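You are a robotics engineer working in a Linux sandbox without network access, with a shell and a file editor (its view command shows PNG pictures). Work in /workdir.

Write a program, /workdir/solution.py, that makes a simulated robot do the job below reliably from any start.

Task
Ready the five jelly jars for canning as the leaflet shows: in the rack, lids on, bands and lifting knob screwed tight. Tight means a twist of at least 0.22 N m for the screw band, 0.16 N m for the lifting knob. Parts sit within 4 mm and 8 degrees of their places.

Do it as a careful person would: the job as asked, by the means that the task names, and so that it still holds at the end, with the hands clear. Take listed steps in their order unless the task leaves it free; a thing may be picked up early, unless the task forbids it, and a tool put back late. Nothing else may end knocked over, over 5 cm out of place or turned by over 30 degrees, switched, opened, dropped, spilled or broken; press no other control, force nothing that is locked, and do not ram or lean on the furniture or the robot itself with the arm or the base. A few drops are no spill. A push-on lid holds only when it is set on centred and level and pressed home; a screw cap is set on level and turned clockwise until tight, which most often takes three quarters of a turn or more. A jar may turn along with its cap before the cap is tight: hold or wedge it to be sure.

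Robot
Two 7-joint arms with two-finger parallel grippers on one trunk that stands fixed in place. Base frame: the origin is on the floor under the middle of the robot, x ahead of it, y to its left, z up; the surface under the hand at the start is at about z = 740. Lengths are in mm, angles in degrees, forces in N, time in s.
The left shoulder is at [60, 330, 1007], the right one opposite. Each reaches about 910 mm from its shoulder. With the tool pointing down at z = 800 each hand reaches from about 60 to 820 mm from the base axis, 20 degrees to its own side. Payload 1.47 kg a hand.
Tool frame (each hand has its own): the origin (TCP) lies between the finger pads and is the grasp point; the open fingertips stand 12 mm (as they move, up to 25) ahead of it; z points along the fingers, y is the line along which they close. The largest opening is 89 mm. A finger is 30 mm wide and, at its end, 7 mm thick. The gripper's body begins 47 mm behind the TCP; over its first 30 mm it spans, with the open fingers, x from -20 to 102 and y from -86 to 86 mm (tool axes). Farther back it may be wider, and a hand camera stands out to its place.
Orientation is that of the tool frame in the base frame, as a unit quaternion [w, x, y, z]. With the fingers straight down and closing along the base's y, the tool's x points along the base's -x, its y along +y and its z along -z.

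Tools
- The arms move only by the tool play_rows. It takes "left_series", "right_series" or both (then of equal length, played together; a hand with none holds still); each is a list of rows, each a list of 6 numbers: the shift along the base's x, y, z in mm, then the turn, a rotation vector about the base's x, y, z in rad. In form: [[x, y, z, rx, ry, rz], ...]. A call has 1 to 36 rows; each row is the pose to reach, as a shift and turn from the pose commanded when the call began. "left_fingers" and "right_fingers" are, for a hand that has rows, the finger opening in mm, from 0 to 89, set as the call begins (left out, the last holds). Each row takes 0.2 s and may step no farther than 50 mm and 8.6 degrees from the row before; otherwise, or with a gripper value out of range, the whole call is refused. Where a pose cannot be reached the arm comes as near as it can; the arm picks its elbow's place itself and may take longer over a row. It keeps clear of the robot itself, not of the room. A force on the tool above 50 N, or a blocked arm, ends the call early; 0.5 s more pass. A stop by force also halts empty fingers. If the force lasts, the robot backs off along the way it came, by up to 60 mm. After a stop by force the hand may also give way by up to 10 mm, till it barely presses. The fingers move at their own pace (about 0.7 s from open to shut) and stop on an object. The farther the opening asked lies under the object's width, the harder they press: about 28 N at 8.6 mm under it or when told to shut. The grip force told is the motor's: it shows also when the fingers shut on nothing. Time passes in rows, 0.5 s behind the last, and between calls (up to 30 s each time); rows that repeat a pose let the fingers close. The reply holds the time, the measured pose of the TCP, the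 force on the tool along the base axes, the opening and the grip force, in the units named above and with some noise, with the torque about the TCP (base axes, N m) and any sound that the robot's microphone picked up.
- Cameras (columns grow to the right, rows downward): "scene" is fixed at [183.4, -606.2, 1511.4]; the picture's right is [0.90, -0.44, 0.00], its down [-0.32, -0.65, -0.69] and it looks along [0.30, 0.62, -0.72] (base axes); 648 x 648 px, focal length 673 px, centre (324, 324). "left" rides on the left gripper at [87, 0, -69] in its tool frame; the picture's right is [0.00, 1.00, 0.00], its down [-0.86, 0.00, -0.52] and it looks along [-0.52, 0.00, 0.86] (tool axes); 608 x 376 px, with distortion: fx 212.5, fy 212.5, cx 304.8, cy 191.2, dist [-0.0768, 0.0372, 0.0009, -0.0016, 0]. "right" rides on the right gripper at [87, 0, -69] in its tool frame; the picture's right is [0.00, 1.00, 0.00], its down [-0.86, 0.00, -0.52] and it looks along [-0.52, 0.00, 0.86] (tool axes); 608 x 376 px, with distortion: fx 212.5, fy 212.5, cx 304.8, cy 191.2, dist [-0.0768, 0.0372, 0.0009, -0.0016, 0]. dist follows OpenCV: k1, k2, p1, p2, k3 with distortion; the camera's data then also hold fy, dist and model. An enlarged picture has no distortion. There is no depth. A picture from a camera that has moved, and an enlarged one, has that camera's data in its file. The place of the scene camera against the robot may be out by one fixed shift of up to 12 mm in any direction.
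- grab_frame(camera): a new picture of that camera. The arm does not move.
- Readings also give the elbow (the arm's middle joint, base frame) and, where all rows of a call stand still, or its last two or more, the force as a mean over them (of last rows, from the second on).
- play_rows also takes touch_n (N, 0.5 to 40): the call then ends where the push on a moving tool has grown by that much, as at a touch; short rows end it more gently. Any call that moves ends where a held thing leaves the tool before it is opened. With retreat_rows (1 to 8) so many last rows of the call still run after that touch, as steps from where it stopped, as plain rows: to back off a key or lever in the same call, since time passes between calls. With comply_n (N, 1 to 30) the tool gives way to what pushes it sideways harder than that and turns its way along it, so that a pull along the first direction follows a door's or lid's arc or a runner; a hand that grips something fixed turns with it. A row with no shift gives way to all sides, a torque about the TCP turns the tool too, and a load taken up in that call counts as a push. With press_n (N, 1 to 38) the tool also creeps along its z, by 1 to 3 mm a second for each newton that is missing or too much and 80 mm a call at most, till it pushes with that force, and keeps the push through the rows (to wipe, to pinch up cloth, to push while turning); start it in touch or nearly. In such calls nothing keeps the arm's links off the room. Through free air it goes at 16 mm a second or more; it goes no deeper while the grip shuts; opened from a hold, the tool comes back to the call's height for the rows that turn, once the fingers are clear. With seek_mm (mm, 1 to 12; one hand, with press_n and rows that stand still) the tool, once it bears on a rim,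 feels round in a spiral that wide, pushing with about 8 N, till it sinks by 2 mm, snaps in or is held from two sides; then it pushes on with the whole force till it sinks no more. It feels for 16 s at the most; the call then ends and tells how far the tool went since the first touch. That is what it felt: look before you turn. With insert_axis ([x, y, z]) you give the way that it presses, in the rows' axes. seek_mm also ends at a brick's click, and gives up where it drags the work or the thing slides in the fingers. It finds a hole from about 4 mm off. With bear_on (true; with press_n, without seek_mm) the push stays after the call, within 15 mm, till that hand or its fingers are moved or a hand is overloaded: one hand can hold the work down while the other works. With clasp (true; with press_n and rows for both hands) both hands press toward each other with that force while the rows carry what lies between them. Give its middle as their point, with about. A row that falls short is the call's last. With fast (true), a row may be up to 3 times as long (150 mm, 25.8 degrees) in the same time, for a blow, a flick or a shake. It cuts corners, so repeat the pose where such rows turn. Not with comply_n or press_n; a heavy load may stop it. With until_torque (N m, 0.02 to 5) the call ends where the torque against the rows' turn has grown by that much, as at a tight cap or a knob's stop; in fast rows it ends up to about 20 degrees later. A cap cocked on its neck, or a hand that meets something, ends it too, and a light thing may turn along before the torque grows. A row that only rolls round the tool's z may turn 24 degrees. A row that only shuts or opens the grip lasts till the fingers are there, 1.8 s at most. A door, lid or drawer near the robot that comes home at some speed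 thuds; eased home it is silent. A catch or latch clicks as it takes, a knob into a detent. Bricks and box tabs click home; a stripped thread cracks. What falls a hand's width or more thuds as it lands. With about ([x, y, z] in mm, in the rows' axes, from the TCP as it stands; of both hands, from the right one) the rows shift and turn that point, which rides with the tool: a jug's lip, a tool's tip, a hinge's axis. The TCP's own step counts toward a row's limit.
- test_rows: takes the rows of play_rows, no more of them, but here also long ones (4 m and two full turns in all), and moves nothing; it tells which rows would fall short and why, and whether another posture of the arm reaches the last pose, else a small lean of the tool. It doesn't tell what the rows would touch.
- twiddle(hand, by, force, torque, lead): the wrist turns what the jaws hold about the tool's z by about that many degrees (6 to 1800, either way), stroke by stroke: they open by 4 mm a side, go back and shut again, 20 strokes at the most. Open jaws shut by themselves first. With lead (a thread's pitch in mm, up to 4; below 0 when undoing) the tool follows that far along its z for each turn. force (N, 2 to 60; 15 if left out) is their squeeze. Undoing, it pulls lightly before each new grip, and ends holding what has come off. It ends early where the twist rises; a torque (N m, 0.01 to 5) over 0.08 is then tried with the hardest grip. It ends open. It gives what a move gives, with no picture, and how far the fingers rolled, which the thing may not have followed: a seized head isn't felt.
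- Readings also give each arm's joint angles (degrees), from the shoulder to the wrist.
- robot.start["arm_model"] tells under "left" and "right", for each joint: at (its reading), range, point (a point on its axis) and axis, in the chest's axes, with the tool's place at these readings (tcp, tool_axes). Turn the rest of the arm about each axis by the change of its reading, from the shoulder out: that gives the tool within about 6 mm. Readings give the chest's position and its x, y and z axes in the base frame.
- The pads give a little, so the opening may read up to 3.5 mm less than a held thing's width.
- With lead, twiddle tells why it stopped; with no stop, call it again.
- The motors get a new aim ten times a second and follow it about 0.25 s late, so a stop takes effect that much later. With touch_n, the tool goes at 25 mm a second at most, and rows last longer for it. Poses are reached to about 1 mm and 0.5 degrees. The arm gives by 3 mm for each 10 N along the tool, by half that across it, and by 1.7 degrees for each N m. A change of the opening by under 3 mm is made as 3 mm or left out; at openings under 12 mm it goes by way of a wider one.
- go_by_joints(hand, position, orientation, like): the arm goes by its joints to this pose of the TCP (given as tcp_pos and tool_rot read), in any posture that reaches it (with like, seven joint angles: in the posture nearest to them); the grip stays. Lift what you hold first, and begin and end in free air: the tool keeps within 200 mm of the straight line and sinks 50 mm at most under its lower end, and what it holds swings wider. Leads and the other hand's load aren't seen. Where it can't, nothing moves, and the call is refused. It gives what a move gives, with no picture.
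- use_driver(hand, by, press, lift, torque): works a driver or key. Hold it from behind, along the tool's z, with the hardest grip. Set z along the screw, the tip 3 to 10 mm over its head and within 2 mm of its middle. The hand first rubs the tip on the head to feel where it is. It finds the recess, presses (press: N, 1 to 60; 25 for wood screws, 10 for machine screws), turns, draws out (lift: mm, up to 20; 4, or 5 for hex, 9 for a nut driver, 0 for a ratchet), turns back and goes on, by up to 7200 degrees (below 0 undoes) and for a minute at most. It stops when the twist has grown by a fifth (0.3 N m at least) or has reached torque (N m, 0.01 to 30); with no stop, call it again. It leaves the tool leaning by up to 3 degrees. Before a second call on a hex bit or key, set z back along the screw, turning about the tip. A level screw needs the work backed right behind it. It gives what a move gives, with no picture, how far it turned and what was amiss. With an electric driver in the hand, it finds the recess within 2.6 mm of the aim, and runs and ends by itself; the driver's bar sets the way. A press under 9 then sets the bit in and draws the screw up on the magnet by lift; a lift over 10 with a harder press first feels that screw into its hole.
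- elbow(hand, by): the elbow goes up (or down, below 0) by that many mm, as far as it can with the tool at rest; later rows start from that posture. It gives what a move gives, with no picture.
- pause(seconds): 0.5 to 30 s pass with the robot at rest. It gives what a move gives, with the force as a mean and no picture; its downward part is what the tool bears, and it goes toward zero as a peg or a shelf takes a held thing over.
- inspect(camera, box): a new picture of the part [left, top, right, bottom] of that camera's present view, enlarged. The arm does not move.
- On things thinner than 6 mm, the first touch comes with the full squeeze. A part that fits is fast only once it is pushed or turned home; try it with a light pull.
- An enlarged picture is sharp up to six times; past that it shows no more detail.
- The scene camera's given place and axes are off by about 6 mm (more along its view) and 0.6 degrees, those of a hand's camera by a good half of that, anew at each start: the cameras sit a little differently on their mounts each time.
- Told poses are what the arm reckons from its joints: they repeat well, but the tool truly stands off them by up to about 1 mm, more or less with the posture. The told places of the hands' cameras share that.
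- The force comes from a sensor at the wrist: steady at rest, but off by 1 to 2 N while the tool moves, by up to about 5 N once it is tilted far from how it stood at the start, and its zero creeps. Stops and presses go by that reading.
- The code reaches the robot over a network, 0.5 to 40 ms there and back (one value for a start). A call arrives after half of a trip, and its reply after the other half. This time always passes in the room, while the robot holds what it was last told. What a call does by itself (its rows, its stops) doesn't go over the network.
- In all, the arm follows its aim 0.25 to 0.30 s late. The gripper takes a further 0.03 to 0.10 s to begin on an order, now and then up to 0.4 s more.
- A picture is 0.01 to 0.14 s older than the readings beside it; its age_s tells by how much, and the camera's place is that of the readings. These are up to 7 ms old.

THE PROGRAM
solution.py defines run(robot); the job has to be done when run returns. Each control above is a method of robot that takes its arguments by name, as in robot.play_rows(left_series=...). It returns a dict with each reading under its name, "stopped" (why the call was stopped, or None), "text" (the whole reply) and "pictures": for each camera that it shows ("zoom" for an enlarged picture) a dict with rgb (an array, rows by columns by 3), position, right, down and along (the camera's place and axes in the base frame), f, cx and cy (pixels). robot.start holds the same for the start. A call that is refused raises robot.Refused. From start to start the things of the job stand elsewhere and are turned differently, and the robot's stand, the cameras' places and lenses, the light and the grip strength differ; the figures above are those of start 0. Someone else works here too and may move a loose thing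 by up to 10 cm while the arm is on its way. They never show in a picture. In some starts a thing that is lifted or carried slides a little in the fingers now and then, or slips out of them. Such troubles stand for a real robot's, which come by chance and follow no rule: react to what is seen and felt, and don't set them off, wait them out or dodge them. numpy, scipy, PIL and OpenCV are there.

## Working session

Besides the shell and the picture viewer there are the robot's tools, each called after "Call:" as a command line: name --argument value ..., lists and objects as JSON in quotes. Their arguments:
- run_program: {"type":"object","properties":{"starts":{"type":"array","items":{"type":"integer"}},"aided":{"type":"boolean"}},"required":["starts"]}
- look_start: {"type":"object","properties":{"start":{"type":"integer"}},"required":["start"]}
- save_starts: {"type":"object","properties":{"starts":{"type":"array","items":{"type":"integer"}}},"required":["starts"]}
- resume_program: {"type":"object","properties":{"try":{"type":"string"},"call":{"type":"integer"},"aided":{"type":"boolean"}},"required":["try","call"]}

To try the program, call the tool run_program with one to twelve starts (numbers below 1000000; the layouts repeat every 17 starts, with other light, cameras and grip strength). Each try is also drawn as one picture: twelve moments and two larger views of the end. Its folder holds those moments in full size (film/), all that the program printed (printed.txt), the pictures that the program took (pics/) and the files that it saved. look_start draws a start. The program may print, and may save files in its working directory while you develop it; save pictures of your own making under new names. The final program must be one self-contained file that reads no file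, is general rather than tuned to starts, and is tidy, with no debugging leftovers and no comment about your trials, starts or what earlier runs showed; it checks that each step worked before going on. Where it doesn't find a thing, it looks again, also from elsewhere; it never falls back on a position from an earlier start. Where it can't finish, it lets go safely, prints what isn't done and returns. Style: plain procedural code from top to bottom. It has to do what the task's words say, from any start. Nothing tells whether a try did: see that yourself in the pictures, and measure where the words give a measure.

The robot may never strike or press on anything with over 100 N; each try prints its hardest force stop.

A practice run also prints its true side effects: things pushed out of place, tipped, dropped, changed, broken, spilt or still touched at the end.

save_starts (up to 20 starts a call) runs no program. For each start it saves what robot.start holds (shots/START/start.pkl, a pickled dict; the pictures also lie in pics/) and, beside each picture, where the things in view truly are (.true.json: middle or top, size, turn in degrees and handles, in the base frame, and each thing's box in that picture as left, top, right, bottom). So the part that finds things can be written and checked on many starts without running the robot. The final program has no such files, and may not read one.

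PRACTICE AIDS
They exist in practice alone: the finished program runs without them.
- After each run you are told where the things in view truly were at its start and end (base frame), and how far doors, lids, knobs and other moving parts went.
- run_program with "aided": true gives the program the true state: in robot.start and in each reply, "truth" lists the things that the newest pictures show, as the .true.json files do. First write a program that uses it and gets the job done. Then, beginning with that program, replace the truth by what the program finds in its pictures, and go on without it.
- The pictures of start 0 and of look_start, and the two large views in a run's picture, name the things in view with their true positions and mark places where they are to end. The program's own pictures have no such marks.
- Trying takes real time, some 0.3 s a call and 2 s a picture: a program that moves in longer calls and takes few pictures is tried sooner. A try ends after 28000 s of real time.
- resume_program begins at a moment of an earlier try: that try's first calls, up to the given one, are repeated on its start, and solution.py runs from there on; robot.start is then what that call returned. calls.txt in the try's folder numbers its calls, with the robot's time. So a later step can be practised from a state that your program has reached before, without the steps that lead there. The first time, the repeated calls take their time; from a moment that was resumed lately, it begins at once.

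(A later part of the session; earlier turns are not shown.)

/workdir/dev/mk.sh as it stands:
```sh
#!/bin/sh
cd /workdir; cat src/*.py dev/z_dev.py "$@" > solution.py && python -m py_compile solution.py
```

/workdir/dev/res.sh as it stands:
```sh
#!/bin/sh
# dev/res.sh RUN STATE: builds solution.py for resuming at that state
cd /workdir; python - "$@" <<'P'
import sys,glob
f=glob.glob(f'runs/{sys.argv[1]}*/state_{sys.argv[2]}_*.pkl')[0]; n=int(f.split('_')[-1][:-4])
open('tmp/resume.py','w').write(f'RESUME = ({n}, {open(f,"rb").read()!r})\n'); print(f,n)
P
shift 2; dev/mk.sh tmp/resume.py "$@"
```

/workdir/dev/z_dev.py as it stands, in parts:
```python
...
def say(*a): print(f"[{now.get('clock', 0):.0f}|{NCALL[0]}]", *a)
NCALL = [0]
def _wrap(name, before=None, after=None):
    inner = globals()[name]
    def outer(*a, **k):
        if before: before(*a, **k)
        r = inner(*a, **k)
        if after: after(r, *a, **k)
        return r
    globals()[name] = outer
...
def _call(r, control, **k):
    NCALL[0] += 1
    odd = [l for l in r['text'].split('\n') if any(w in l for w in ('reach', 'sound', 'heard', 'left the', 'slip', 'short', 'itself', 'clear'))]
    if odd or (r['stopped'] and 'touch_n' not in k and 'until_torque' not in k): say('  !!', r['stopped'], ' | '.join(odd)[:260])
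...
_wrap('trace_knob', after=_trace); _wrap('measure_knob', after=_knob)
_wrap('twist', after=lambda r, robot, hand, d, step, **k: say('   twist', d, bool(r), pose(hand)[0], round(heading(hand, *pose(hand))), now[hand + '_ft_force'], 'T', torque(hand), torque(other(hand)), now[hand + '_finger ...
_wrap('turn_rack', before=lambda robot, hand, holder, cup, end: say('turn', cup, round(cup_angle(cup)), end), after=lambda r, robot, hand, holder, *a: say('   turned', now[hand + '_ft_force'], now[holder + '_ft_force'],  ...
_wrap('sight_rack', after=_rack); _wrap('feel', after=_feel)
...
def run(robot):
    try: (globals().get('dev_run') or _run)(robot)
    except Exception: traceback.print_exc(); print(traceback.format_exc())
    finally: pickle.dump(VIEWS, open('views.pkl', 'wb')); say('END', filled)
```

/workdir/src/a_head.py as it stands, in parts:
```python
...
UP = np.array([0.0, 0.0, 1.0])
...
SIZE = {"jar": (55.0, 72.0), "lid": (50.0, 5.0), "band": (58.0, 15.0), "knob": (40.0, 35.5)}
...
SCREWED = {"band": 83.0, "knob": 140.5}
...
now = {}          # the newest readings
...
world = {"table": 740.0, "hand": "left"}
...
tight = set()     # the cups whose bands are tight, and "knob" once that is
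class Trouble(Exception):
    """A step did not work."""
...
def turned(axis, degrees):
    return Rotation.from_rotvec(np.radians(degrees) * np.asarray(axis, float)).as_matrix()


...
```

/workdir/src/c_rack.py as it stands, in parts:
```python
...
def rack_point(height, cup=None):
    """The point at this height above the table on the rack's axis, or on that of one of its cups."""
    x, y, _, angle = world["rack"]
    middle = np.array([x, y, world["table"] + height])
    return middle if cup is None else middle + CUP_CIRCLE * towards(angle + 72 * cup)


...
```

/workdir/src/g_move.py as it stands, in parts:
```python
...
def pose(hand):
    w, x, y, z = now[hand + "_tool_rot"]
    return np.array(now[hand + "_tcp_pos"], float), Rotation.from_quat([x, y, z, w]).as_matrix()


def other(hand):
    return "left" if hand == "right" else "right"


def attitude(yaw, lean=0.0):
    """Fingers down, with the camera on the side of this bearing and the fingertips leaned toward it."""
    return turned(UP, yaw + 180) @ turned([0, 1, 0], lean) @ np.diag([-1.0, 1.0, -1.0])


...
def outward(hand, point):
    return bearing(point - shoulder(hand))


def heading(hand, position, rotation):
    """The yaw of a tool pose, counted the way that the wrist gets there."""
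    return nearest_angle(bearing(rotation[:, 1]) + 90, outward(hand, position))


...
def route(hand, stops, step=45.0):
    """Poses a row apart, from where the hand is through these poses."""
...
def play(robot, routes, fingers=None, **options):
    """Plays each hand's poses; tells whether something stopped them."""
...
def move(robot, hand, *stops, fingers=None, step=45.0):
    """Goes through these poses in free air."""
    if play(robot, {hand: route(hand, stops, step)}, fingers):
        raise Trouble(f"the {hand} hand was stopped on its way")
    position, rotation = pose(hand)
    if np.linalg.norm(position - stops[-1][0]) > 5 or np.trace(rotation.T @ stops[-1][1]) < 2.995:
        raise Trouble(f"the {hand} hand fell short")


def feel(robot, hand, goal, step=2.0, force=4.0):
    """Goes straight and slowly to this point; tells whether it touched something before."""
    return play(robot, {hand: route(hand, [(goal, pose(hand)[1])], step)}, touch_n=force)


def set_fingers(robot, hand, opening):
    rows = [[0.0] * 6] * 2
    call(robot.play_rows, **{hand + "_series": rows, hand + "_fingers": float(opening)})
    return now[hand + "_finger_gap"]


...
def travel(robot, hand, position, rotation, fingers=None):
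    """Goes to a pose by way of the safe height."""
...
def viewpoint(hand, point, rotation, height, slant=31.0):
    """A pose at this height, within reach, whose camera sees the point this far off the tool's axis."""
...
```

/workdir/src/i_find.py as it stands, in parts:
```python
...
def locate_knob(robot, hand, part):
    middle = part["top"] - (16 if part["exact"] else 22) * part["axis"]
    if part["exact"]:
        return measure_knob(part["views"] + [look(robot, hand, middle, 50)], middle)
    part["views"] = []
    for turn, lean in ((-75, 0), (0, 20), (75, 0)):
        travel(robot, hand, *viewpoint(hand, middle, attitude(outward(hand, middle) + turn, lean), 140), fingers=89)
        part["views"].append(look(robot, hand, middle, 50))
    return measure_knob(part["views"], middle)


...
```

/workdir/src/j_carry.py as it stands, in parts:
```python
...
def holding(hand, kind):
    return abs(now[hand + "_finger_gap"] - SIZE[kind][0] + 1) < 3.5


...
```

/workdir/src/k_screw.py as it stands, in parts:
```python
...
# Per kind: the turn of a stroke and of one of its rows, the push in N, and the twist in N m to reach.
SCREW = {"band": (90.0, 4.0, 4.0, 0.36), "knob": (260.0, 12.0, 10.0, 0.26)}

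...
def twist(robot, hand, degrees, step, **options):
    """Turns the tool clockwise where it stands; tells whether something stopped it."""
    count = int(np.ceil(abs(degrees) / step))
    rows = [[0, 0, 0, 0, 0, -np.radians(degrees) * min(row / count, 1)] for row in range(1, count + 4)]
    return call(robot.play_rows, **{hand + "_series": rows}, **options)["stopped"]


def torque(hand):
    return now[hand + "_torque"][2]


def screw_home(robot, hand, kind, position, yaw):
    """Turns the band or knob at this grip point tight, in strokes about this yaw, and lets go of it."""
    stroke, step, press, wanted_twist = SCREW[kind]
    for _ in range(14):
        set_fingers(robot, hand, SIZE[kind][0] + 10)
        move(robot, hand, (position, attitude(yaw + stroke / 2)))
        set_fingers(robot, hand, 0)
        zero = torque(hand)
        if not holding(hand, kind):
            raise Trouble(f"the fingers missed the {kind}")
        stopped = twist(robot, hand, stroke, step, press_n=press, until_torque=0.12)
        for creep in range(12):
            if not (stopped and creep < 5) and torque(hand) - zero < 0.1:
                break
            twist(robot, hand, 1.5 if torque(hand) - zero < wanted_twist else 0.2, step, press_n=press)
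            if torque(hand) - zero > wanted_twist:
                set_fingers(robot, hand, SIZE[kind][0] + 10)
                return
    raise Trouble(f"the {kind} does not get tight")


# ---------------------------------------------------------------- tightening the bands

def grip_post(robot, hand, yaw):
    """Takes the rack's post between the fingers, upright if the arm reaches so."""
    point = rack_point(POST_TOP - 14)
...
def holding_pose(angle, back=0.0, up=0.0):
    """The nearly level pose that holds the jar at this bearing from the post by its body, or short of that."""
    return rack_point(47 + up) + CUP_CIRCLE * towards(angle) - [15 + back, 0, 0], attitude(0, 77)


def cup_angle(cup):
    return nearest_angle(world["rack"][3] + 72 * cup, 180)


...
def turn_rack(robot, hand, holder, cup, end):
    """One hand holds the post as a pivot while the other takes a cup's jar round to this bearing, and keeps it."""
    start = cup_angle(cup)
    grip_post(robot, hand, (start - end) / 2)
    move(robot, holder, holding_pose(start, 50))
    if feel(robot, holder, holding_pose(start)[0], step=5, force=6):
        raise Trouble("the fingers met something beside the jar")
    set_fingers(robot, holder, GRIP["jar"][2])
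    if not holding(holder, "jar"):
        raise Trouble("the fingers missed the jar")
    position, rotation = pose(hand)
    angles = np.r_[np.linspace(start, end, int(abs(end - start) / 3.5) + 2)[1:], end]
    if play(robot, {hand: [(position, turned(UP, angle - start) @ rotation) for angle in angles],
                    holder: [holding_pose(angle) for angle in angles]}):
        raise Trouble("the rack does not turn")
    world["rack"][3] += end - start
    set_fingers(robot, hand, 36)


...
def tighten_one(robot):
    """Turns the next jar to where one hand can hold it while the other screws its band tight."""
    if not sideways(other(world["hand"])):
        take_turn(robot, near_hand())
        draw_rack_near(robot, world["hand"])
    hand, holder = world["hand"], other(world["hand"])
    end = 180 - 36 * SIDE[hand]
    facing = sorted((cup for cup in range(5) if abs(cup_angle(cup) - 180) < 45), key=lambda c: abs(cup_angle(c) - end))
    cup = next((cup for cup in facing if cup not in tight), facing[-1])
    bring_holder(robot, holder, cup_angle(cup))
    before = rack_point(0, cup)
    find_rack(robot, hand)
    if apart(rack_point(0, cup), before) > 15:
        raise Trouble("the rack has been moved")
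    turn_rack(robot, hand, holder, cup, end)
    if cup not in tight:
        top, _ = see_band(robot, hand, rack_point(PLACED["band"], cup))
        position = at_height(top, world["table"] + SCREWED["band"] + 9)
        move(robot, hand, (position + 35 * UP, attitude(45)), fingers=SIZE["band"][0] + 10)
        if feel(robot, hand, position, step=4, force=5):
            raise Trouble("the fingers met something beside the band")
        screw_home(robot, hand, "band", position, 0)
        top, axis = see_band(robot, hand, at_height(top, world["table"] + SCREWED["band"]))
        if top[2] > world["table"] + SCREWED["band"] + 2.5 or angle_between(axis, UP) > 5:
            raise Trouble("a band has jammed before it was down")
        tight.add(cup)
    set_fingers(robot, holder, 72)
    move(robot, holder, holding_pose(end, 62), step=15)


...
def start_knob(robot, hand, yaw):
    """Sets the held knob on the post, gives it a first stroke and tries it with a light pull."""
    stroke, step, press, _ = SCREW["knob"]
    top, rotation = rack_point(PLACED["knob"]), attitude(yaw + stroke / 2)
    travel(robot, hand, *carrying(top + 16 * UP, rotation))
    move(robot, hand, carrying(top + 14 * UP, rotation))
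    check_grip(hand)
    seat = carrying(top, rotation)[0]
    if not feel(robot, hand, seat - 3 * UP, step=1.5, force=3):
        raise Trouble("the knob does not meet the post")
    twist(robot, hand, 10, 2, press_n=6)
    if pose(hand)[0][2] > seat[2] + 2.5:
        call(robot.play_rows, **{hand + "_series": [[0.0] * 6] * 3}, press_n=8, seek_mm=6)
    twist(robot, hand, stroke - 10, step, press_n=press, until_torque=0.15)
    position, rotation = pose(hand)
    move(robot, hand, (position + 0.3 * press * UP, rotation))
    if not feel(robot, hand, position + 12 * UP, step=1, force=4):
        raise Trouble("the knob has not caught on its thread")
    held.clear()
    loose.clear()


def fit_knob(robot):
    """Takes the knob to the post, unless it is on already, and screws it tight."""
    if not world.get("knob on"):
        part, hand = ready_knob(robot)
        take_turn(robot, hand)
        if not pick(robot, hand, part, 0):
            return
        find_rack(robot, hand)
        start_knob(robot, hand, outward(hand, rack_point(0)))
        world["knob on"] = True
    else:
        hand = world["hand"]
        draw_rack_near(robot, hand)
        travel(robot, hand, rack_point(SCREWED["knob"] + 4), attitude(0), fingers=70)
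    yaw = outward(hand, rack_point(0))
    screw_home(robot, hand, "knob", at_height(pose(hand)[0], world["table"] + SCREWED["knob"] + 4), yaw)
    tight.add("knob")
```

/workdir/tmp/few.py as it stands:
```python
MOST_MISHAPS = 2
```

Call:
resume_program --try "025_start4" --call 395 --aided true

```text
start 4: the program ran to its end; ended at 620 s after 22 calls; force stops 0; side effects: jelly rack is still touched; jelly jar2 is still touched; picture: runs/026_start4/film.png
truly, at the start (base frame, mm): canner rack middle [560.0, 40.0, 799.0], turned -90.0 degrees; plum jelly jar middle [530.0, 398.0, 783.0], turned -90.0 degrees; flat jar lid middle [547.0, -146.0, 763.0], turned -100.0 degrees; plum jelly jar middle [530.0, 310.0, 783.0], turned -90.0 degrees; flat jar lid middle [531.0, -233.0, 763.0], turned -100.0 degrees; plum jelly jar middle [541.0, 492.0, 776.0], turned -43.0 degrees; flat jar lid middle [515.0, -319.0, 763.0], turned -100.0 degrees; plum jelly jar middle [420.0, 337.0, 783.0], turned 50.0 degrees; flat jar lid middle [633.0, -162.0, 763.0], turned -100.0 degrees; plum jelly jar middle [649.0, 200.0, 783.0], turned 153.0 degrees; flat jar lid middle [617.0, -249.0, 763.0], turned -100.0 degrees; screw band middle [406.0, -23.0, 748.0], turned -179.0 degrees; screw band middle [385.0, -206.0, 752.0], turned 46.0 degrees; screw band middle [588.0, -367.0, 755.0], turned 77.0 degrees; screw band middle [554.0, 212.0, 755.0], turned -60.0 degrees; screw band middle [674.0, 350.0, 752.0], turned 51.0 degrees
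truly, at the end (base frame, mm): canner rack middle [562.0, 45.0, 799.0], turned -160.0 degrees; plum jelly jar middle [636.0, 47.0, 782.0], turned 124.0 degrees; flat jar lid middle [588.0, -24.0, 818.0], turned -122.0 degrees; plum jelly jar middle [505.0, -1.0, 782.0], turned -131.0 degrees; flat jar lid middle [506.0, -2.0, 818.0], turned -76.0 degrees; plum jelly jar middle [502.0, 87.0, 782.0], turned -86.0 degrees; flat jar lid middle [503.0, 87.0, 818.0], turned -65.0 degrees; plum jelly jar middle [588.0, -25.0, 782.0], turned -48.0 degrees; flat jar lid middle [636.0, 48.0, 818.0], turned -117.0 degrees; plum jelly jar middle [583.0, 114.0, 782.0], turned 67.0 degrees; flat jar lid middle [583.0, 115.0, 818.0], turned 165.0 degrees; screw band middle [583.0, 114.0, 815.0], turned 20.0 degrees; screw band middle [502.0, 87.0, 820.0], turned 75.0 degrees; screw band middle [636.0, 47.0, 820.0], turned -24.0 degrees; screw band middle [588.0, -25.0, 820.0], turned -98.0 degrees; screw band middle [505.0, -1.0, 820.0], turned 5.0 degrees
595|398]    rack l 36 [560.5  41.3 746.    0. ] (array([-0.5,  0.3]), -90.0)
[600|400]    feel False [ 0.   0.3 -0.3] [-0.4, -0.1, -0.3]
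[602|402] post L [560.5  41.6 856.7] [0.2, -0.5, -0.3] [0.01, -0.04, -0.04] 9.9 28.5 R [423.4  -1.6 786.9] [-0.2, -0.3, -0.7] [0.03, -0.06, -0.01] ([561.0, 41.0, 799.0], -90.0, 0) ([503.0, -2.0, 782.0], -86.0, 0)
[606|404]    feel False [ 0.1  0.2 -0.3] [-0.4, -0.6, -0.7]
[607|406] jar L [560.6  41.7 856.7] [0.6, 0.5, -0.4] [-0.07, -0.01, -0.02] 9.9 27.9 R [486.4  -1.3 787.5] [-0.7, -1.2, 1.9] [0.07, -0.01, 0.01] ([561.0, 41.0, 799.0], -90.0, 0) ([503.0, -1.0, 782.0], -86.0, 0)
[609|408] turn L [560.3  42.1 856.6] [-0.9, 2.9, 0.3] [-0.05, 0.03, 0.1] 9.9 28.3 R [484.4   1.5 787.6] [1.4, -8.2, 4.2] [0.01, -0.07, -0.18] ([561.0, 42.0, 799.0], -91.0, 0) ([501.0, 1.0, 782.0], -87.0, 0)
[611|410] turn L [562.2  47.2 856.7] [-0.9, 8.4, 0.9] [0.07, -0.01, 0.09] 9.9 28.2 R [473.5  39.6 787.5] [0.6, -11.3, 6.4] [0.03, -0.17, -0.26] ([563.0, 46.0, 799.0], -119.0, 0) ([490.0, 39.0, 782.0], -87.0, 0)
[615|412] turn L [561.8  43.7 856.5] [2.1, 10.8, -0.1] [0.2, 0.0, -0.02] 9.6 27.8 R [485.6  83.6 787.4] [-1.4, -13.3, 7.4] [0.0, -0.15, -0.33] ([562.0, 43.0, 799.0], -159.0, 0) ([502.0, 84.0, 782.0], -86.0, 0)
[617|414] open L [561.6  44.7 856.5] [0.0, 0.1, -0.1] [-0.02, 0.02, -0.01] 35.5 0.0 R [485.1  86.6 787.6] [1.6, -6.3, 3.0] [-0.11, -0.3, -0.15] ([562.0, 45.0, 799.0], -160.0, 0) ([502.0, 87.0, 782.0], -86.0, 0)
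the left hand fell short clock: 619.8
left_tcp_pos: [498.8, 75.5, 898.9]
left_tool_rot: [0.005, 1.0, -0.005, 0.003]
left_ft_force: [0.1, 0.4, 0.0]
left_torque: [-0.05, 0.03, 0.0]
left_finger_gap: 89.0
left_grasp_force: 0.1
left_joint angles: [15.6, 11.2, 15.2, 115.4, -3.3, 53.3, 31.9]
left_elbow: [159.1, 288.0, 1285.0]
right_tcp_pos: [485.1, 86.8, 787.6]
right_tool_rot: [-0.004, 0.784, 0.005, 0.621]
right_ft_force: [1.5, -6.2, 3.1]
right_torque: [-0.18, -0.34, -0.14]
right_finger_gap: 54.7
right_grasp_force: 27.7
right_joint angles: [23.2, 51.1, 42.6, 119.3, -129.0, 90.8, 146.4]
right_elbow: [277.8, -198.0, 1161.1]
left joints allow a turn about the tool's z of: [210.0, -140.0]
chest position: [-0.1, -0.3, 1007.0]
chest axes: [[1.0, 0.0, 0.0001], [0.0, 1.0, 0.0002], [-0.0001, -0.0002, 1.0]]
[620|416] band L [498.8  75.5 898.9] [0.1, 0.4, 0.0] [-0.05, 0.03, 0.0] 89.0 0.1 R [485.1  86.8 787.6] [1.5, -6.2, 3.1] [-0.18, -0.34, -0.14] ([562.0, 45.0, 799.0], -160.0, 0) ([502.0, 87.0, 782.0], -86.0, 0)
[620|416] END [3, 3, 3, 3, 3]
```

```bash
cd /workdir; python - <<'E'
def sub(f,a,b):
    s=open(f).read(); assert a in s,(f,a); open(f,'w').write(s.replace(a,b))
sub('src/g_move.py','''    """Goes through these poses in free air."""
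    if play(robot, {hand: route(hand, stops, step)}, fingers):
        raise Trouble(f"the {hand} hand was stopped on its way")
    position, rotation = pose(hand)
    if np.linalg.norm(position - stops[-1][0]) > 5 or np.trace(rotation.T @ stops[-1][1]) < 2.995:
        raise Trouble(f"the {hand} hand fell short")
''','''    """Goes through these poses in free air, and makes up for a miss at the last one."""
    for way, near_enough in ((stops, 1.5), (stops[-1:], 5.0)):
        if play(robot, {hand: route(hand, way, step)}, fingers):
            raise Trouble(f"the {hand} hand was stopped on its way")
        position, rotation = pose(hand)
        if np.linalg.norm(position - way[-1][0]) < near_enough and np.trace(rotation.T @ way[-1][1]) > 3 - near_enough / 1000:
            return
    raise Trouble(f"the {hand} hand fell short")
''')
sub('src/k_screw.py','''    angles = np.r_[np.linspace(start, end, int(abs(end - start) / 3.5) + 2)[1:], end]
    if play(robot, {hand: [(position, turned(UP, angle - start) @ rotation) for angle in angles],
                    holder: [holding_pose(angle) for angle in angles]}):
        raise Trouble("the rack does not turn")
    world["rack"][3] += end - start
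    set_fingers(robot, hand, 36)
''','''    for angles, up in ((np.r_[start, np.linspace(start, end, int(abs(end - start) / 4) + 2)], 2.5), ([end] * 3, 2.5)):
        if play(robot, {hand: [(position, turned(UP, angle - start) @ rotation) for angle in angles],
                        holder: [holding_pose(angle, up=up) for angle in angles]}):
            raise Trouble("the rack does not turn")
    world["rack"][3] += end - start
    set_fingers(robot, hand, 36)
    move(robot, holder, holding_pose(end, up=0.5))
''')
sub('src/k_screw.py','abs(cup_angle(cup) - 180) < 45','abs(cup_angle(cup) - 180) < 50')
sub('dev/z_dev.py',"('reach', 'sound', 'heard', 'left the', 'slip', 'short', 'itself', 'clear')","('reach', 'sound', 'heard', 'left the', 'slip', 'short', 'itself', 'clear', 'gave', 'give')")
sub('dev/z_dev.py',"now[hand + '_finger_gap']))\n_wrap('turn_rack'","now[hand + '_finger_gap'], pose(other(hand))[0], now[other(hand) + '_ft_force']))\n_wrap('play', after=lambda r, robot, routes, *a, **k: len(routes) == 2 and not a and say('   both', *[(pose(h)[0] - routes[h][-1][0], now[h + '_ft_force']) for h in routes]))\n_wrap('turn_rack'")
E
dev/res.sh 025_start4 31 tmp/few.py
```

```text
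runs/025_start4/state_31_395.pkl 395
```

Call:
resume_program --try "025_start4" --call 395 --aided true

```text
start 4: the program ran to its end; ended at 1303 s after 312 calls; force stops 0; side effects: none; picture: runs/027_start4/film.png
truly, at the start (base frame, mm): canner rack middle [560.0, 40.0, 799.0], turned -90.0 degrees; plum jelly jar middle [530.0, 398.0, 783.0], turned -90.0 degrees; flat jar lid middle [547.0, -146.0, 763.0], turned -100.0 degrees; plum jelly jar middle [530.0, 310.0, 783.0], turned -90.0 degrees; flat jar lid middle [531.0, -233.0, 763.0], turned -100.0 degrees; plum jelly jar middle [541.0, 492.0, 776.0], turned -43.0 degrees; flat jar lid middle [515.0, -319.0, 763.0], turned -100.0 degrees; plum jelly jar middle [420.0, 337.0, 783.0], turned 50.0 degrees; flat jar lid middle [633.0, -162.0, 763.0], turned -100.0 degrees; plum jelly jar middle [649.0, 200.0, 783.0], turned 153.0 degrees; flat jar lid middle [617.0, -249.0, 763.0], turned -100.0 degrees; screw band middle [406.0, -23.0, 748.0], turned -179.0 degrees; screw band middle [385.0, -206.0, 752.0], turned 46.0 degrees; screw band middle [588.0, -367.0, 755.0], turned 77.0 degrees; screw band middle [554.0, 212.0, 755.0], turned -60.0 degrees; screw band middle [674.0, 350.0, 752.0], turned 51.0 degrees
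truly, at the end (base frame, mm): canner rack middle [560.0, 46.0, 799.0], turned -19.0 degrees; plum jelly jar middle [502.0, 89.0, 782.0], turned -23.0 degrees; flat jar lid middle [584.0, 115.0, 818.0], turned 90.0 degrees; plum jelly jar middle [632.0, 45.0, 782.0], turned 84.0 degrees; flat jar lid middle [632.0, 45.0, 818.0], turned 133.0 degrees; plum jelly jar middle [583.0, -23.0, 782.0], turned 61.0 degrees; flat jar lid middle [582.0, -24.0, 818.0], turned 82.0 degrees; plum jelly jar middle [584.0, 115.0, 782.0], turned 164.0 degrees; flat jar lid middle [501.0, 90.0, 818.0], turned 97.0 degrees; plum jelly jar middle [501.0, 5.0, 782.0], turned -151.0 degrees; flat jar lid middle [501.0, 4.0, 818.0], turned -53.0 degrees; screw band middle [501.0, 5.0, 815.0], turned 162.0 degrees; screw band middle [583.0, -23.0, 815.0], turned 130.0 degrees; screw band middle [502.0, 89.0, 815.0], turned 98.0 degrees; screw band middle [584.0, 115.0, 815.0], turned 23.0 degrees; screw band middle [632.0, 45.0, 815.0], turned 125.0 degrees
ay([  0.5,  -0.8, 100. ]))
[1116|637]    feel False [-0.3  0.2 -0.1] [0.9, -0.2, -0.6]
[1119|639]    gap 39.0 27.5 [-26  -5   5 156   0  29   0]
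[1124|642]    rack l 41 [ 559.4   47.5  746.  -288.2] (array([-0.6,  1.5]), -19.0)
[1133|645]    feel True [-0.6  0.4  0.9] [1.2, -0.3, -0.7]
[1135|646]    twist 10 False [558.9  47.7 890.2] 91 [-2.5, 1.1, 6.0] T 0.01 -0.02 39.0 [ 379.7 -479.8  990.1] [0.0, 0.4, -0.9]
[1141|647]    twist 250.0 False [558.8  47.5 888.7] -159 [-2.5, 3.2, 10.2] T 0.01 -0.02 39.0 [ 379.6 -479.8  990.2] [0.0, 0.4, -1.0]
[1144|650]    feel True [  0.1   0.1 -11.9] [0.9, -0.2, -0.8]
[1160|655]    twist 260.0 False [559.6  47.4 883.3] -160 [-2.8, 2.8, 9.7] T 0.01 -0.01 39.7 [ 379.6 -479.8  990.2] [-0.1, 0.5, -1.1]
[1177|661]    twist 260.0 False [559.2  47.2 883.5] -159 [-2.6, 2.2, 8.8] T 0.01 0.0 39.0 [ 379.6 -479.8  990.1] [-0.2, 0.2, -0.9]
[1196|667]    twist 260.0 False [558.9  47.2 883.2] -159 [-1.0, 2.3, 10.1] T 0.02 0.0 39.7 [ 379.6 -479.8  990.1] [-0.2, 0.2, -0.9]
[1217|673]    twist 260.0 False [558.1  47.  882.6] -159 [-3.8, 2.3, 11.0] T 0.01 0.0 39.7 [ 379.5 -479.8  990.2] [-0.1, 0.0, -1.0]
[1235|679]    twist 260.0 False [558.2  47.  882.5] -159 [-2.7, 2.7, 9.3] T 0.0 0.0 39.7 [ 379.6 -479.8  990.1] [0.0, 0.0, -0.9]
[1255|685]    twist 260.0 False [558.5  46.9 883.1] -160 [-3.9, 2.8, 10.3] T 0.04 -0.01 39.7 [ 379.5 -479.8  990.2] [-0.2, 0.0, -0.9]
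[1275|691]    twist 260.0 False [559.   46.7 883.4] -159 [-4.3, 2.8, 10.5] T 0.02 -0.01 39.0 [ 379.5 -479.8  990.2] [-0.1, 0.1, -0.9]
[1289|697]    twist 260.0 True [559.6  47.4 884.3] 37 [0.5, 0.4, 0.1] T -0.19 -0.01 40.0 [ 379.9 -479.7  990. ] [0.0, 0.2, -0.8]
[1290|698]    twist 1.5 False [559.6  47.3 884.3] 36 [-4.2, 3.1, 10.5] T 0.13 -0.01 40.0 [ 379.5 -479.8  990.2] [-0.1, 0.1, -1.0]
[1291|699]    twist 1.5 False [559.9  47.2 884.1] 34 [-4.3, 3.1, 10.4] T 0.16 -0.01 40.0 [ 379.5 -479.8  990.2] [-0.2, 0.2, -0.9]
[1293|700]    twist 1.5 False [559.9  47.2 884.1] 33 [-4.3, 3.0, 10.5] T 0.17 -0.01 40.0 [ 379.5 -479.8  990.2] [-0.1, 0.1, -0.9]
[1294|701]    twist 1.5 False [560.   47.2 884.1] 31 [-4.6, 2.9, 10.5] T 0.2 -0.01 40.0 [ 379.5 -479.8  990.2] [-0.3, 0.1, -0.8]
[1296|702]    twist 0.2 False [560.   47.1 884.1] 31 [-4.6, 2.8, 10.5] T 0.18 0.0 40.0 [ 379.5 -479.8  990.2] [-0.2, 0.1, -0.9]
[1297|703]    twist 1.5 False [560.   47.1 884.1] 30 [-4.8, 2.6, 10.4] T 0.23 -0.01 40.0 [ 379.5 -479.8  990.2] [-0.1, 0.1, -0.8]
[1298|704] == state 36
Done.
[1303|707] END [3, 3, 3, 3, 3]
```

```bash
cd /workdir; cut -c1-170 runs/027*/printed.txt | head -90
```

```text
[595|398]    rack l 36 [560.5  41.3 746.    0. ] (array([-0.5,  0.3]), -90.0)
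[595|398] turn 3 216 144
[600|400]    feel False [-0.5 -0.   0. ] [0.0, -0.3, -0.3]
[606|403]    feel False [ 0.4 -0.1  0.2] [-0.4, -0.4, -0.8]
[612|405]    both (array([ 2.9,  4.8, -0.1]), [2.8, 5.9, -0.5]) (array([-0.6, -2.9, -1.6]), [-3.8, -7.7, 0.2])
[613|406]    both (array([-1. , -1. ,  0.1]), [3.4, 5.1, -0.2]) (array([-0. ,  0.3, -1.3]), [-2.7, -5.4, -3.1])
[615|408]    turned [-0.2, 0.4, -0.1] [-1.6, -3.7, -3.0] [486.6  84.9 788.2] [  23   51   42  119 -128   91  146]
[619|411]    band l free q0.97 [502.1  86.3 827.9] d[ 0.7  2.1 -0.1] tilt 0.1 err [-0.9  1.3 -0.6] t0
[624|413]    feel False [-0.1 -0.2 -0.1] [-0.2, 0.0, -0.3]
[634|417]    twist 90.0 False [502.8  86.6 830.1] -45 [-1.4, 1.9, 4.3] T 0.02 -0.08 57.0 [486.8  85.1 787.4] [-0.4, -3.4, -6.7]
[645|421]    twist 90.0 False [502.5  87.6 830.2] -45 [-1.3, 2.7, 4.3] T 0.04 -0.07 57.0 [487.3  85.9 788.8] [-0.1, -3.7, -7.0]
[657|425]    twist 90.0 False [502.7  87.3 828.2] -45 [-1.6, 4.5, 3.9] T -0.01 -0.05 57.0 [487.9  85.  788.4] [1.2, -4.8, -6.8]
[671|429]    twist 90.0 False [502.8  87.4 829.9] -45 [-1.4, 3.5, 3.8] T 0.04 -0.07 57.0 [487.7  85.  788.6] [0.9, -3.8, -7.3]
[682|433]    twist 90.0 False [502.6  88.1 830. ] -45 [-1.7, 2.9, 3.7] T 0.01 0.02 57.0 [487.7  85.8 788.5] [1.1, -3.6, -6.9]
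[689|437]    twist 90.0 True [502.3  86.5 831.8] 43 [0.3, 1.0, -0.2] T -0.24 0.26 57.0 [487.3  86.3 788.9] [-0.4, -1.3, -2.9]
[690|438]    twist 1.5 False [502.6  85.9 830.3] 42 [-1.8, 1.2, 6.7] T 0.13 -0.12 57.0 [487.6  85.6 787.6] [0.9, -0.9, -7.0]
[691|439]    twist 1.5 False [502.4  86.1 830.7] 41 [-0.5, 0.7, 4.0] T 0.4 -0.37 57.0 [487.5  85.9 788. ] [0.3, -0.9, -7.0]
[693|440]    twist 1.5 False [502.4  86.  830.8] 40 [-0.5, 0.5, 3.8] T 0.56 -0.52 57.0 [487.5  85.8 788. ] [0.3, -0.7, -6.9]
[697|443]    band l free q0.91 [502.6  87.4 822.8] d[ 0.5  1.1 -0.2] tilt 0.1 err [-1.4  1.4 -0.7] t0
[700|445] == state 32
[704|448]    rack l 35 [560.4  42.6 746.  -73.9] (array([-0.6,  0.6]), -164.0)
[704|448] turn 4 214 144
[710|450]    feel False [0.2 0.  0.2] [0.1, 0.1, -0.4]
[715|453]    feel False [-0.5  0.6 -0.4] [0.0, -0.5, -0.7]
Mishap: the fingers missed the jar.
[731|462]    rack l 35 [561.1  43.4 746.  -74.5] (array([0.1, 1.4]), -165.0)
[745|468]    rack l 35 [560.7  43.5 746.  -74.5] (array([-0.3,  1.5]), -165.0)
[745|468] turn 4 213 144
[750|470]    feel False [ 0.  -0.3 -0.4] [0.4, 0.0, -0.4]
[756|473]    feel False [-0.1  0.5  0.4] [-0.1, -0.7, -0.9]
[762|475]    both (array([4.3, 5.7, 0. ]), [5.9, 5.5, -0.3]) (array([-1.2, -3.7, -1.7]), [-4.6, -8.7, 0.7])
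[763|476]    both (array([-1.2, -1. , -0.1]), [4.3, 5.2, -0.7]) (array([-0.6,  1.5, -1.6]), [-3.6, -6.6, -2.7])
[766|479]    turned [0.4, -0.2, -0.6] [-0.6, -0.4, -3.2] [487.1  86.6 787.5] [  20   54   46  118 -130   94  144]
[770|482]    band l free q0.97 [502.8  87.6 827.1] d[ 1.2  1.2 -0.9] tilt 0.2 err [-1.2  1.6 -0.4] t0
[775|484]    feel False [ 0.1 -0.3  0. ] [0.3, 0.1, -0.3]
[785|488]    twist 90.0 False [502.9  87.7 830.8] -45 [-2.0, 1.4, 4.4] T 0.03 0.02 57.6 [487.3  86.5 787.4] [-0.1, -0.2, -4.3]
[798|492]    twist 90.0 False [503.   87.8 830.5] -45 [-1.6, 2.6, 4.8] T 0.02 0.02 57.6 [487.4  86.3 787.5] [-0.3, -1.3, -4.1]
[810|496]    twist 90.0 False [503.2  87.4 831.3] -45 [0.8, 0.5, 4.9] T -0.04 0.06 57.6 [487.   86.4 787.4] [-1.0, -0.8, -3.7]
[822|500]    twist 90.0 False [503.7  87.4 830.5] -45 [0.3, -0.5, 4.4] T 0.01 0.02 57.6 [487.2  86.6 787.4] [-0.3, 0.6, -4.6]
[834|504]    twist 90.0 False [503.2  87.8 830.8] -45 [-2.3, 0.8, 4.3] T -0.01 0.02 57.6 [487.6  86.4 787.4] [0.8, -0.3, -4.3]
[841|508]    twist 90.0 True [502.8  87.1 830.9] 42 [1.0, 0.3, 0.0] T -0.15 0.18 57.3 [487.1  86.4 787.4] [-0.7, -1.0, -1.1]
[842|509]    twist 1.5 False [503.1  87.  830.9] 41 [0.6, 0.4, 2.5] T 0.14 -0.11 57.3 [487.4  86.4 787.4] [0.5, 0.3, -0.9]
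[843|510]    twist 1.5 False [503.1  87.  830.8] 40 [-1.7, 1.2, 4.0] T 0.22 -0.18 57.3 [487.4  86.4 787.4] [0.6, 0.2, -1.1]
[845|511]    twist 1.5 False [503.   86.9 830.7] 38 [-0.4, 0.5, 2.4] T 0.27 -0.24 57.3 [487.3  86.4 787.4] [0.3, 0.3, -1.0]
[846|512]    twist 1.5 False [503.   86.7 830.5] 37 [-1.7, 1.6, 5.6] T 0.23 -0.23 57.3 [487.3  86.3 787.4] [0.4, 0.3, -1.0]
[848|513]    twist 1.5 False [502.8  86.6 830.4] 35 [-0.3, 0.8, 2.9] T 0.21 -0.21 57.0 [487.4  86.3 787.4] [0.3, 0.0, -1.0]
[849|514]    twist 1.5 False [502.7  86.5 830.3] 33 [-0.9, 0.6, 4.8] T 0.22 -0.24 57.0 [487.4  86.3 787.4] [0.1, 0.2, -1.0]
[850|515]    twist 1.5 False [502.7  86.5 830.2] 32 [-1.9, 1.3, 4.9] T 0.45 -0.4 57.0 [487.5  86.4 787.4] [0.5, 0.5, -1.0]
[856|519]    band l free q0.92 [502.5  87.2 821.4] d[-0.3 -0.4 -1.6] tilt 0.5 err [-1.5  1.2 -1.1] t0
[859|521] == state 33
[863|524]    rack l 35 [ 560.    42.8  746.  -146. ] (array([-0. ,  0.8]), 124.0)
[863|524] turn 0 214 144
[868|526]    feel False [-0.2  0.1  0.3] [0.4, -0.4, -0.7]
[874|529]    feel False [-0.3  0.4  0.5] [-0.3, -0.6, -1.1]
[880|531]    both (array([ 3.2,  4.6, -0.3]), [3.9, 3.7, 0.0]) (array([-0.7, -3.5, -1.8]), [-3.3, -7.1, -0.2])
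[881|532]    both (array([-0.4, -0.4, -0.3]), [2.8, 4.5, -0.8]) (array([ 0.2, -0.1, -1.6]), [-2.0, -5.5, -3.2])
[883|534]    turned [0.0, 0.2, -0.5] [0.0, -3.2, -3.6] [486.5  86.4 788.5] [  20   53   45  119 -130   93  144]
[887|537]    band l free q0.97 [500.8  87.3 828.2] d[-0.2  1.6  0.2] tilt 0.3 err [-1.2  1.4 -0.3] t0
[892|539]    feel False [-0.7 -0.3 -0.4] [0.5, 0.2, -0.5]
[901|543]    twist 90.0 False [501.5  87.5 829.7] -45 [0.2, 0.5, 3.5] T 0.04 -0.07 57.3 [486.5  86.7 787.6] [0.4, -3.1, -6.8]
[915|547]    twist 90.0 False [501.2  88.3 829.1] -45 [-1.7, 3.2, 4.0] T 0.02 -0.09 57.3 [487.3  86.6 787.7] [1.9, -3.4, -7.5]
[928|551]    twist 90.0 False [501.2  88.4 829.4] -45 [-2.0, 2.6, 3.7] T 0.0 -0.03 57.3 [487.4  86.6 787.7] [2.2, -3.4, -6.8]
[940|555]    twist 90.0 False [500.6  88.3 828.5] -45 [-1.3, 4.0, 2.3] T 0.02 -0.08 57.3 [487.4  85.8 787.6] [1.9, -4.6, -6.1]
[954|560]    twist 90.0 False [500.9  88.3 828.4] -45 [-1.0, 3.1, 3.8] T 0.03 -0.11 57.3 [487.2  86.5 787.7] [1.6, -3.7, -7.6]
[963|565]    twist 90.0 True [500.   86.6 831.9] 42 [-1.0, 0.2, -0.7] T -0.04 0.0 56.3 [486.7  87.4 789. ] [1.3, -0.4, -2.9]
[964|566]    twist 1.5 False [500.4  86.2 830.5] 41 [-1.9, -0.5, 2.8] T 0.07 -0.1 56.3 [487.4  86.5 787.7] [2.3, 0.3, -6.6]
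[966|567]    twist 1.5 False [500.2  86.4 830.6] 40 [-1.8, -0.6, 2.6] T 0.15 -0.17 56.3 [487.3  86.7 787.8] [2.2, 0.1, -6.5]
[967|568]    twist 1.5 False [500.7  86.2 830.4] 39 [-2.0, -1.4, 4.5] T 0.39 -0.39 56.3 [487.8  86.5 787.7] [2.3, 0.9, -7.7]
[973|572]    band l free q0.88 [500.6  87.9 822.5] d[-0.1  0.6 -0.5] tilt 0.3 err [-1.4  1.  -1. ] t0
[976|574] == state 34
[980|577]    rack l 35 [ 559.6   44.3  746.  -216.6] (array([-0.4,  1.3]), 53.0)
[980|577] turn 1 215 144
[986|579]    feel False [ 0.3 -0.1  0.7] [0.8, -0.6, -0.6]
[991|582]    feel False [ 0.  -0.2 -0.3] [-0.2, -0.3, -1.1]
[997|584]    both (array([ 2.9,  4. , -0.5]), [3.2, 4.7, -0.5]) (array([ 0.2, -3.6, -1.9]), [-2.2, -5.5, -1.1])
[998|585]    both (array([-0.4,  0.8, -0.2]), [2.5, 4.6, -0.6]) (array([ 0.1,  0.4, -1.4]), [-1.2, -5.0, -2.6])
[1001|587]    turned [0.8, -0.4, -0.5] [-0.3, -3.1, -3.3] [485.5  87.9 788.3] [  21   53   45  119 -130   93  145]
[1004|590]    band l free q0.95 [499.9  88.9 828. ] d[-0.7  1.7 -0. ] tilt 0.1 err [-1.1  0.9 -0.5] t0
[1009|592]    feel False [0.9 0.2 0.2] [0.7, -0.7, -0.6]
[1019|596]    twist 90.0 False [500.1  89.4 830.6] -45 [-0.2, 1.2, 3.4] T 0.03 -0.11 57.0 [485.8  88.1 787.9] [0.9, -3.2, -7.3]
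[1032|600]    twist 90.0 False [500.  90. 829.] -45 [-0.5, 3.5, 3.9] T 0.02 -0.14 56.3 [485.9  88.4 787.9] [0.9, -3.7, -7.6]
[1044|604]    twist 90.0 False [500.2  91.1 830.4] -45 [0.4, 1.9, 3.6] T 0.01 -0.13 56.3 [485.6  89.3 788.5] [0.7, -2.2, -7.5]
[1058|609]    twist 90.0 False [500.4  89.9 829.3] -45 [-1.7, 3.2, 5.1] T 0.02 -0.15 56.3 [486.5  87.8 787.6] [1.7, -3.2, -6.9]
[1070|613]    twist 90.0 False [500.3  89.9 829.9] -45 [-0.8, 2.7, 3.9] T 0.08 -0.19 56.3 [486.5  88.2 787.8] [1.5, -3.2, -6.9]
[1072|614]    twist 1.5 False [500.1  90.3 829.9] -47 [-0.4, 3.2, 4.1] T -0.01 -0.1 56.3 [486.3  88.5 787.8] [1.0, -3.3, -7.7]
[1078|618]    twist 90.0 True [500.1  88.7 831.9] 44 [0.3, 1.1, -0.7] T -0.33 0.25 57.0 [486.4  89.2 788.8] [0.1, -1.4, -2.9]
[1080|619]    twist 1.5 False [500.5  88.2 831. ] 43 [-1.3, 1.6, 7.3] T 0.09 -0.16 57.0 [487.1  88.7 787.5] [1.0, -0.9, -5.4]
[1081|620]    twist 1.5 False [500.3  88.3 831. ] 42 [-0.1, 0.2, 4.5] T 0.41 -0.46 57.0 [487.   88.9 787.5] [0.4, -0.2, -6.3]
[1085|623]    band l free q0.91 [501.   90.  822.3] d[ 1.1  1.1 -0.7] tilt 0.5 err [-1.1  1.  -1.2] t0
[1089|625] == state 35
```

```bash
cd /workdir; python - <<'E'
def sub(f,a,b):
    s=open(f).read(); assert a in s,(f,a); open(f,'w').write(s.replace(a,b))
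f='src/k_screw.py'
sub(f,'{"band": (90.0, 4.0, 4.0, 0.36), "knob": (260.0, 12.0, 10.0, 0.26)}','{"band": (96.0, 4.0, 4.0, 0.37), "knob": (260.0, 12.0, 10.0, 0.33)}')
s=open(f).read(); i=s.index('def screw_home'); j=s.index('# ---------------------------------------------------------------- tightening')
s=s[:i]+'''def screw_home(robot, hand, kind, position, yaw):
    """Turns the band or knob at this grip point tight, in strokes about this yaw, and lets go of it."""
    stroke, step, press, wanted_twist = SCREW[kind]
    for _ in range(14):
        set_fingers(robot, hand, SIZE[kind][0] + 10)
        idle = [torque(hand)]
        twist(robot, hand, heading(hand, *pose(hand)) - yaw - stroke / 2, 20)
        idle.append(torque(hand))
        move(robot, hand, (position, attitude(yaw + stroke / 2)))
        zero = np.mean(idle + [torque(hand)])
        set_fingers(robot, hand, 0)
        if not holding(hand, kind):
            raise Trouble(f"the fingers missed the {kind}")
        stopped = twist(robot, hand, stroke, step, press_n=press, until_torque=0.12)
        for creep in range(14):
            if torque(hand) - zero < 0.1 and not (stopped and creep < 5):
                break
            twist(robot, hand, 1.5 if torque(hand) - zero < wanted_twist else 0.2, step, press_n=press)
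            if torque(hand) - zero > wanted_twist:
                set_fingers(robot, hand, SIZE[kind][0] + 10)
                return
    raise Trouble(f"the {kind} does not get tight")


'''+s[j:]
open(f,'w').write(s)
sub(f,'count = int(np.ceil(abs(degrees) / step))','count = max(1, int(np.ceil(abs(degrees) / step)))')
sub(f,'range(1, count + 4)','range(1, count + 3)')
sub(f,'rack_point(47 + up)','rack_point(49.5 + up)')
sub(f,"+ 2)], 2.5), ([end] * 3, 2.5)):","+ 2)], 2.0), ([end] * 3, 2.0)):")
sub(f,'holding_pose(end, up=0.5)','holding_pose(end)')
sub(f,'SCREWED["band"] + 9)','SCREWED["band"] + 11)')
sub(f,'attitude(45)), fingers','attitude(48)), fingers')
sub(f,'''    twist(robot, hand, stroke - 10, step, press_n=press, until_torque=0.15)
    position, rotation = pose(hand)
    move(robot, hand, (position + 0.3 * press * UP, rotation))
    if not feel(robot, hand, position + 12 * UP, step=1, force=4):
''','''    if twist(robot, hand, stroke - 10, step, press_n=press, until_torque=0.2):
        twist(robot, hand, heading(hand, *pose(hand)) - yaw - stroke / 2 - 15, step)
        raise Trouble("the knob binds on its thread")
    if not feel(robot, hand, pose(hand)[0] + 14 * UP, step=1, force=press + 5):
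''')
sub(f,'''    tight.add("knob")''','''    found = locate_knob(robot, hand, {"top": rack_point(SCREWED["knob"] + 6), "axis": UP, "exact": False})
    if not found or np.linalg.norm(found[0] - rack_point(SCREWED["knob"])) > 4:
        raise Trouble("the knob does not sit down on the post")
    tight.add("knob")''')
sub('src/i_find.py','''        travel(robot, hand, *viewpoint(hand, middle, attitude(outward(hand, middle) + turn, lean), 140), fingers=89)
''','''        rotation = attitude(outward(hand, middle) + turn, lean)
        travel(robot, hand, *viewpoint(hand, middle, rotation, max(140, middle[2] - world["table"] + 80)), fingers=89)
''')
sub('dev/z_dev.py',"lambda r, robot, hand, d, step, **k: say(","lambda r, robot, hand, d, step, **k: k and say(")
sub('dev/z_dev.py',"_wrap('turn_rack',","_wrap('holding', after=lambda r, hand, kind: r or say('   NOT holding', kind, now[hand + '_finger_gap'], now[hand + '_grasp_force']))\n_wrap('turn_rack',")
sub('dev/z_dev.py',"say('END', filled)","say('END', filled)")
open('tmp/few.py','w').write('MOST_MISHAPS = 3\n')
E
cat >> dev/z_dev.py <<'E'
LOG = open('log.txt', 'w'); _print = print
def say(*a): _print(f"[{now.get('clock', 0):.0f}|{NCALL[0]}]", *a, file=LOG, flush=True)
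def print(*a): say(*a); _print(f"[{now.get('clock', 0):.0f}|{NCALL[0]}]", *a)
E
dev/mk.sh tmp/few.py
```

```text
(no output)
```

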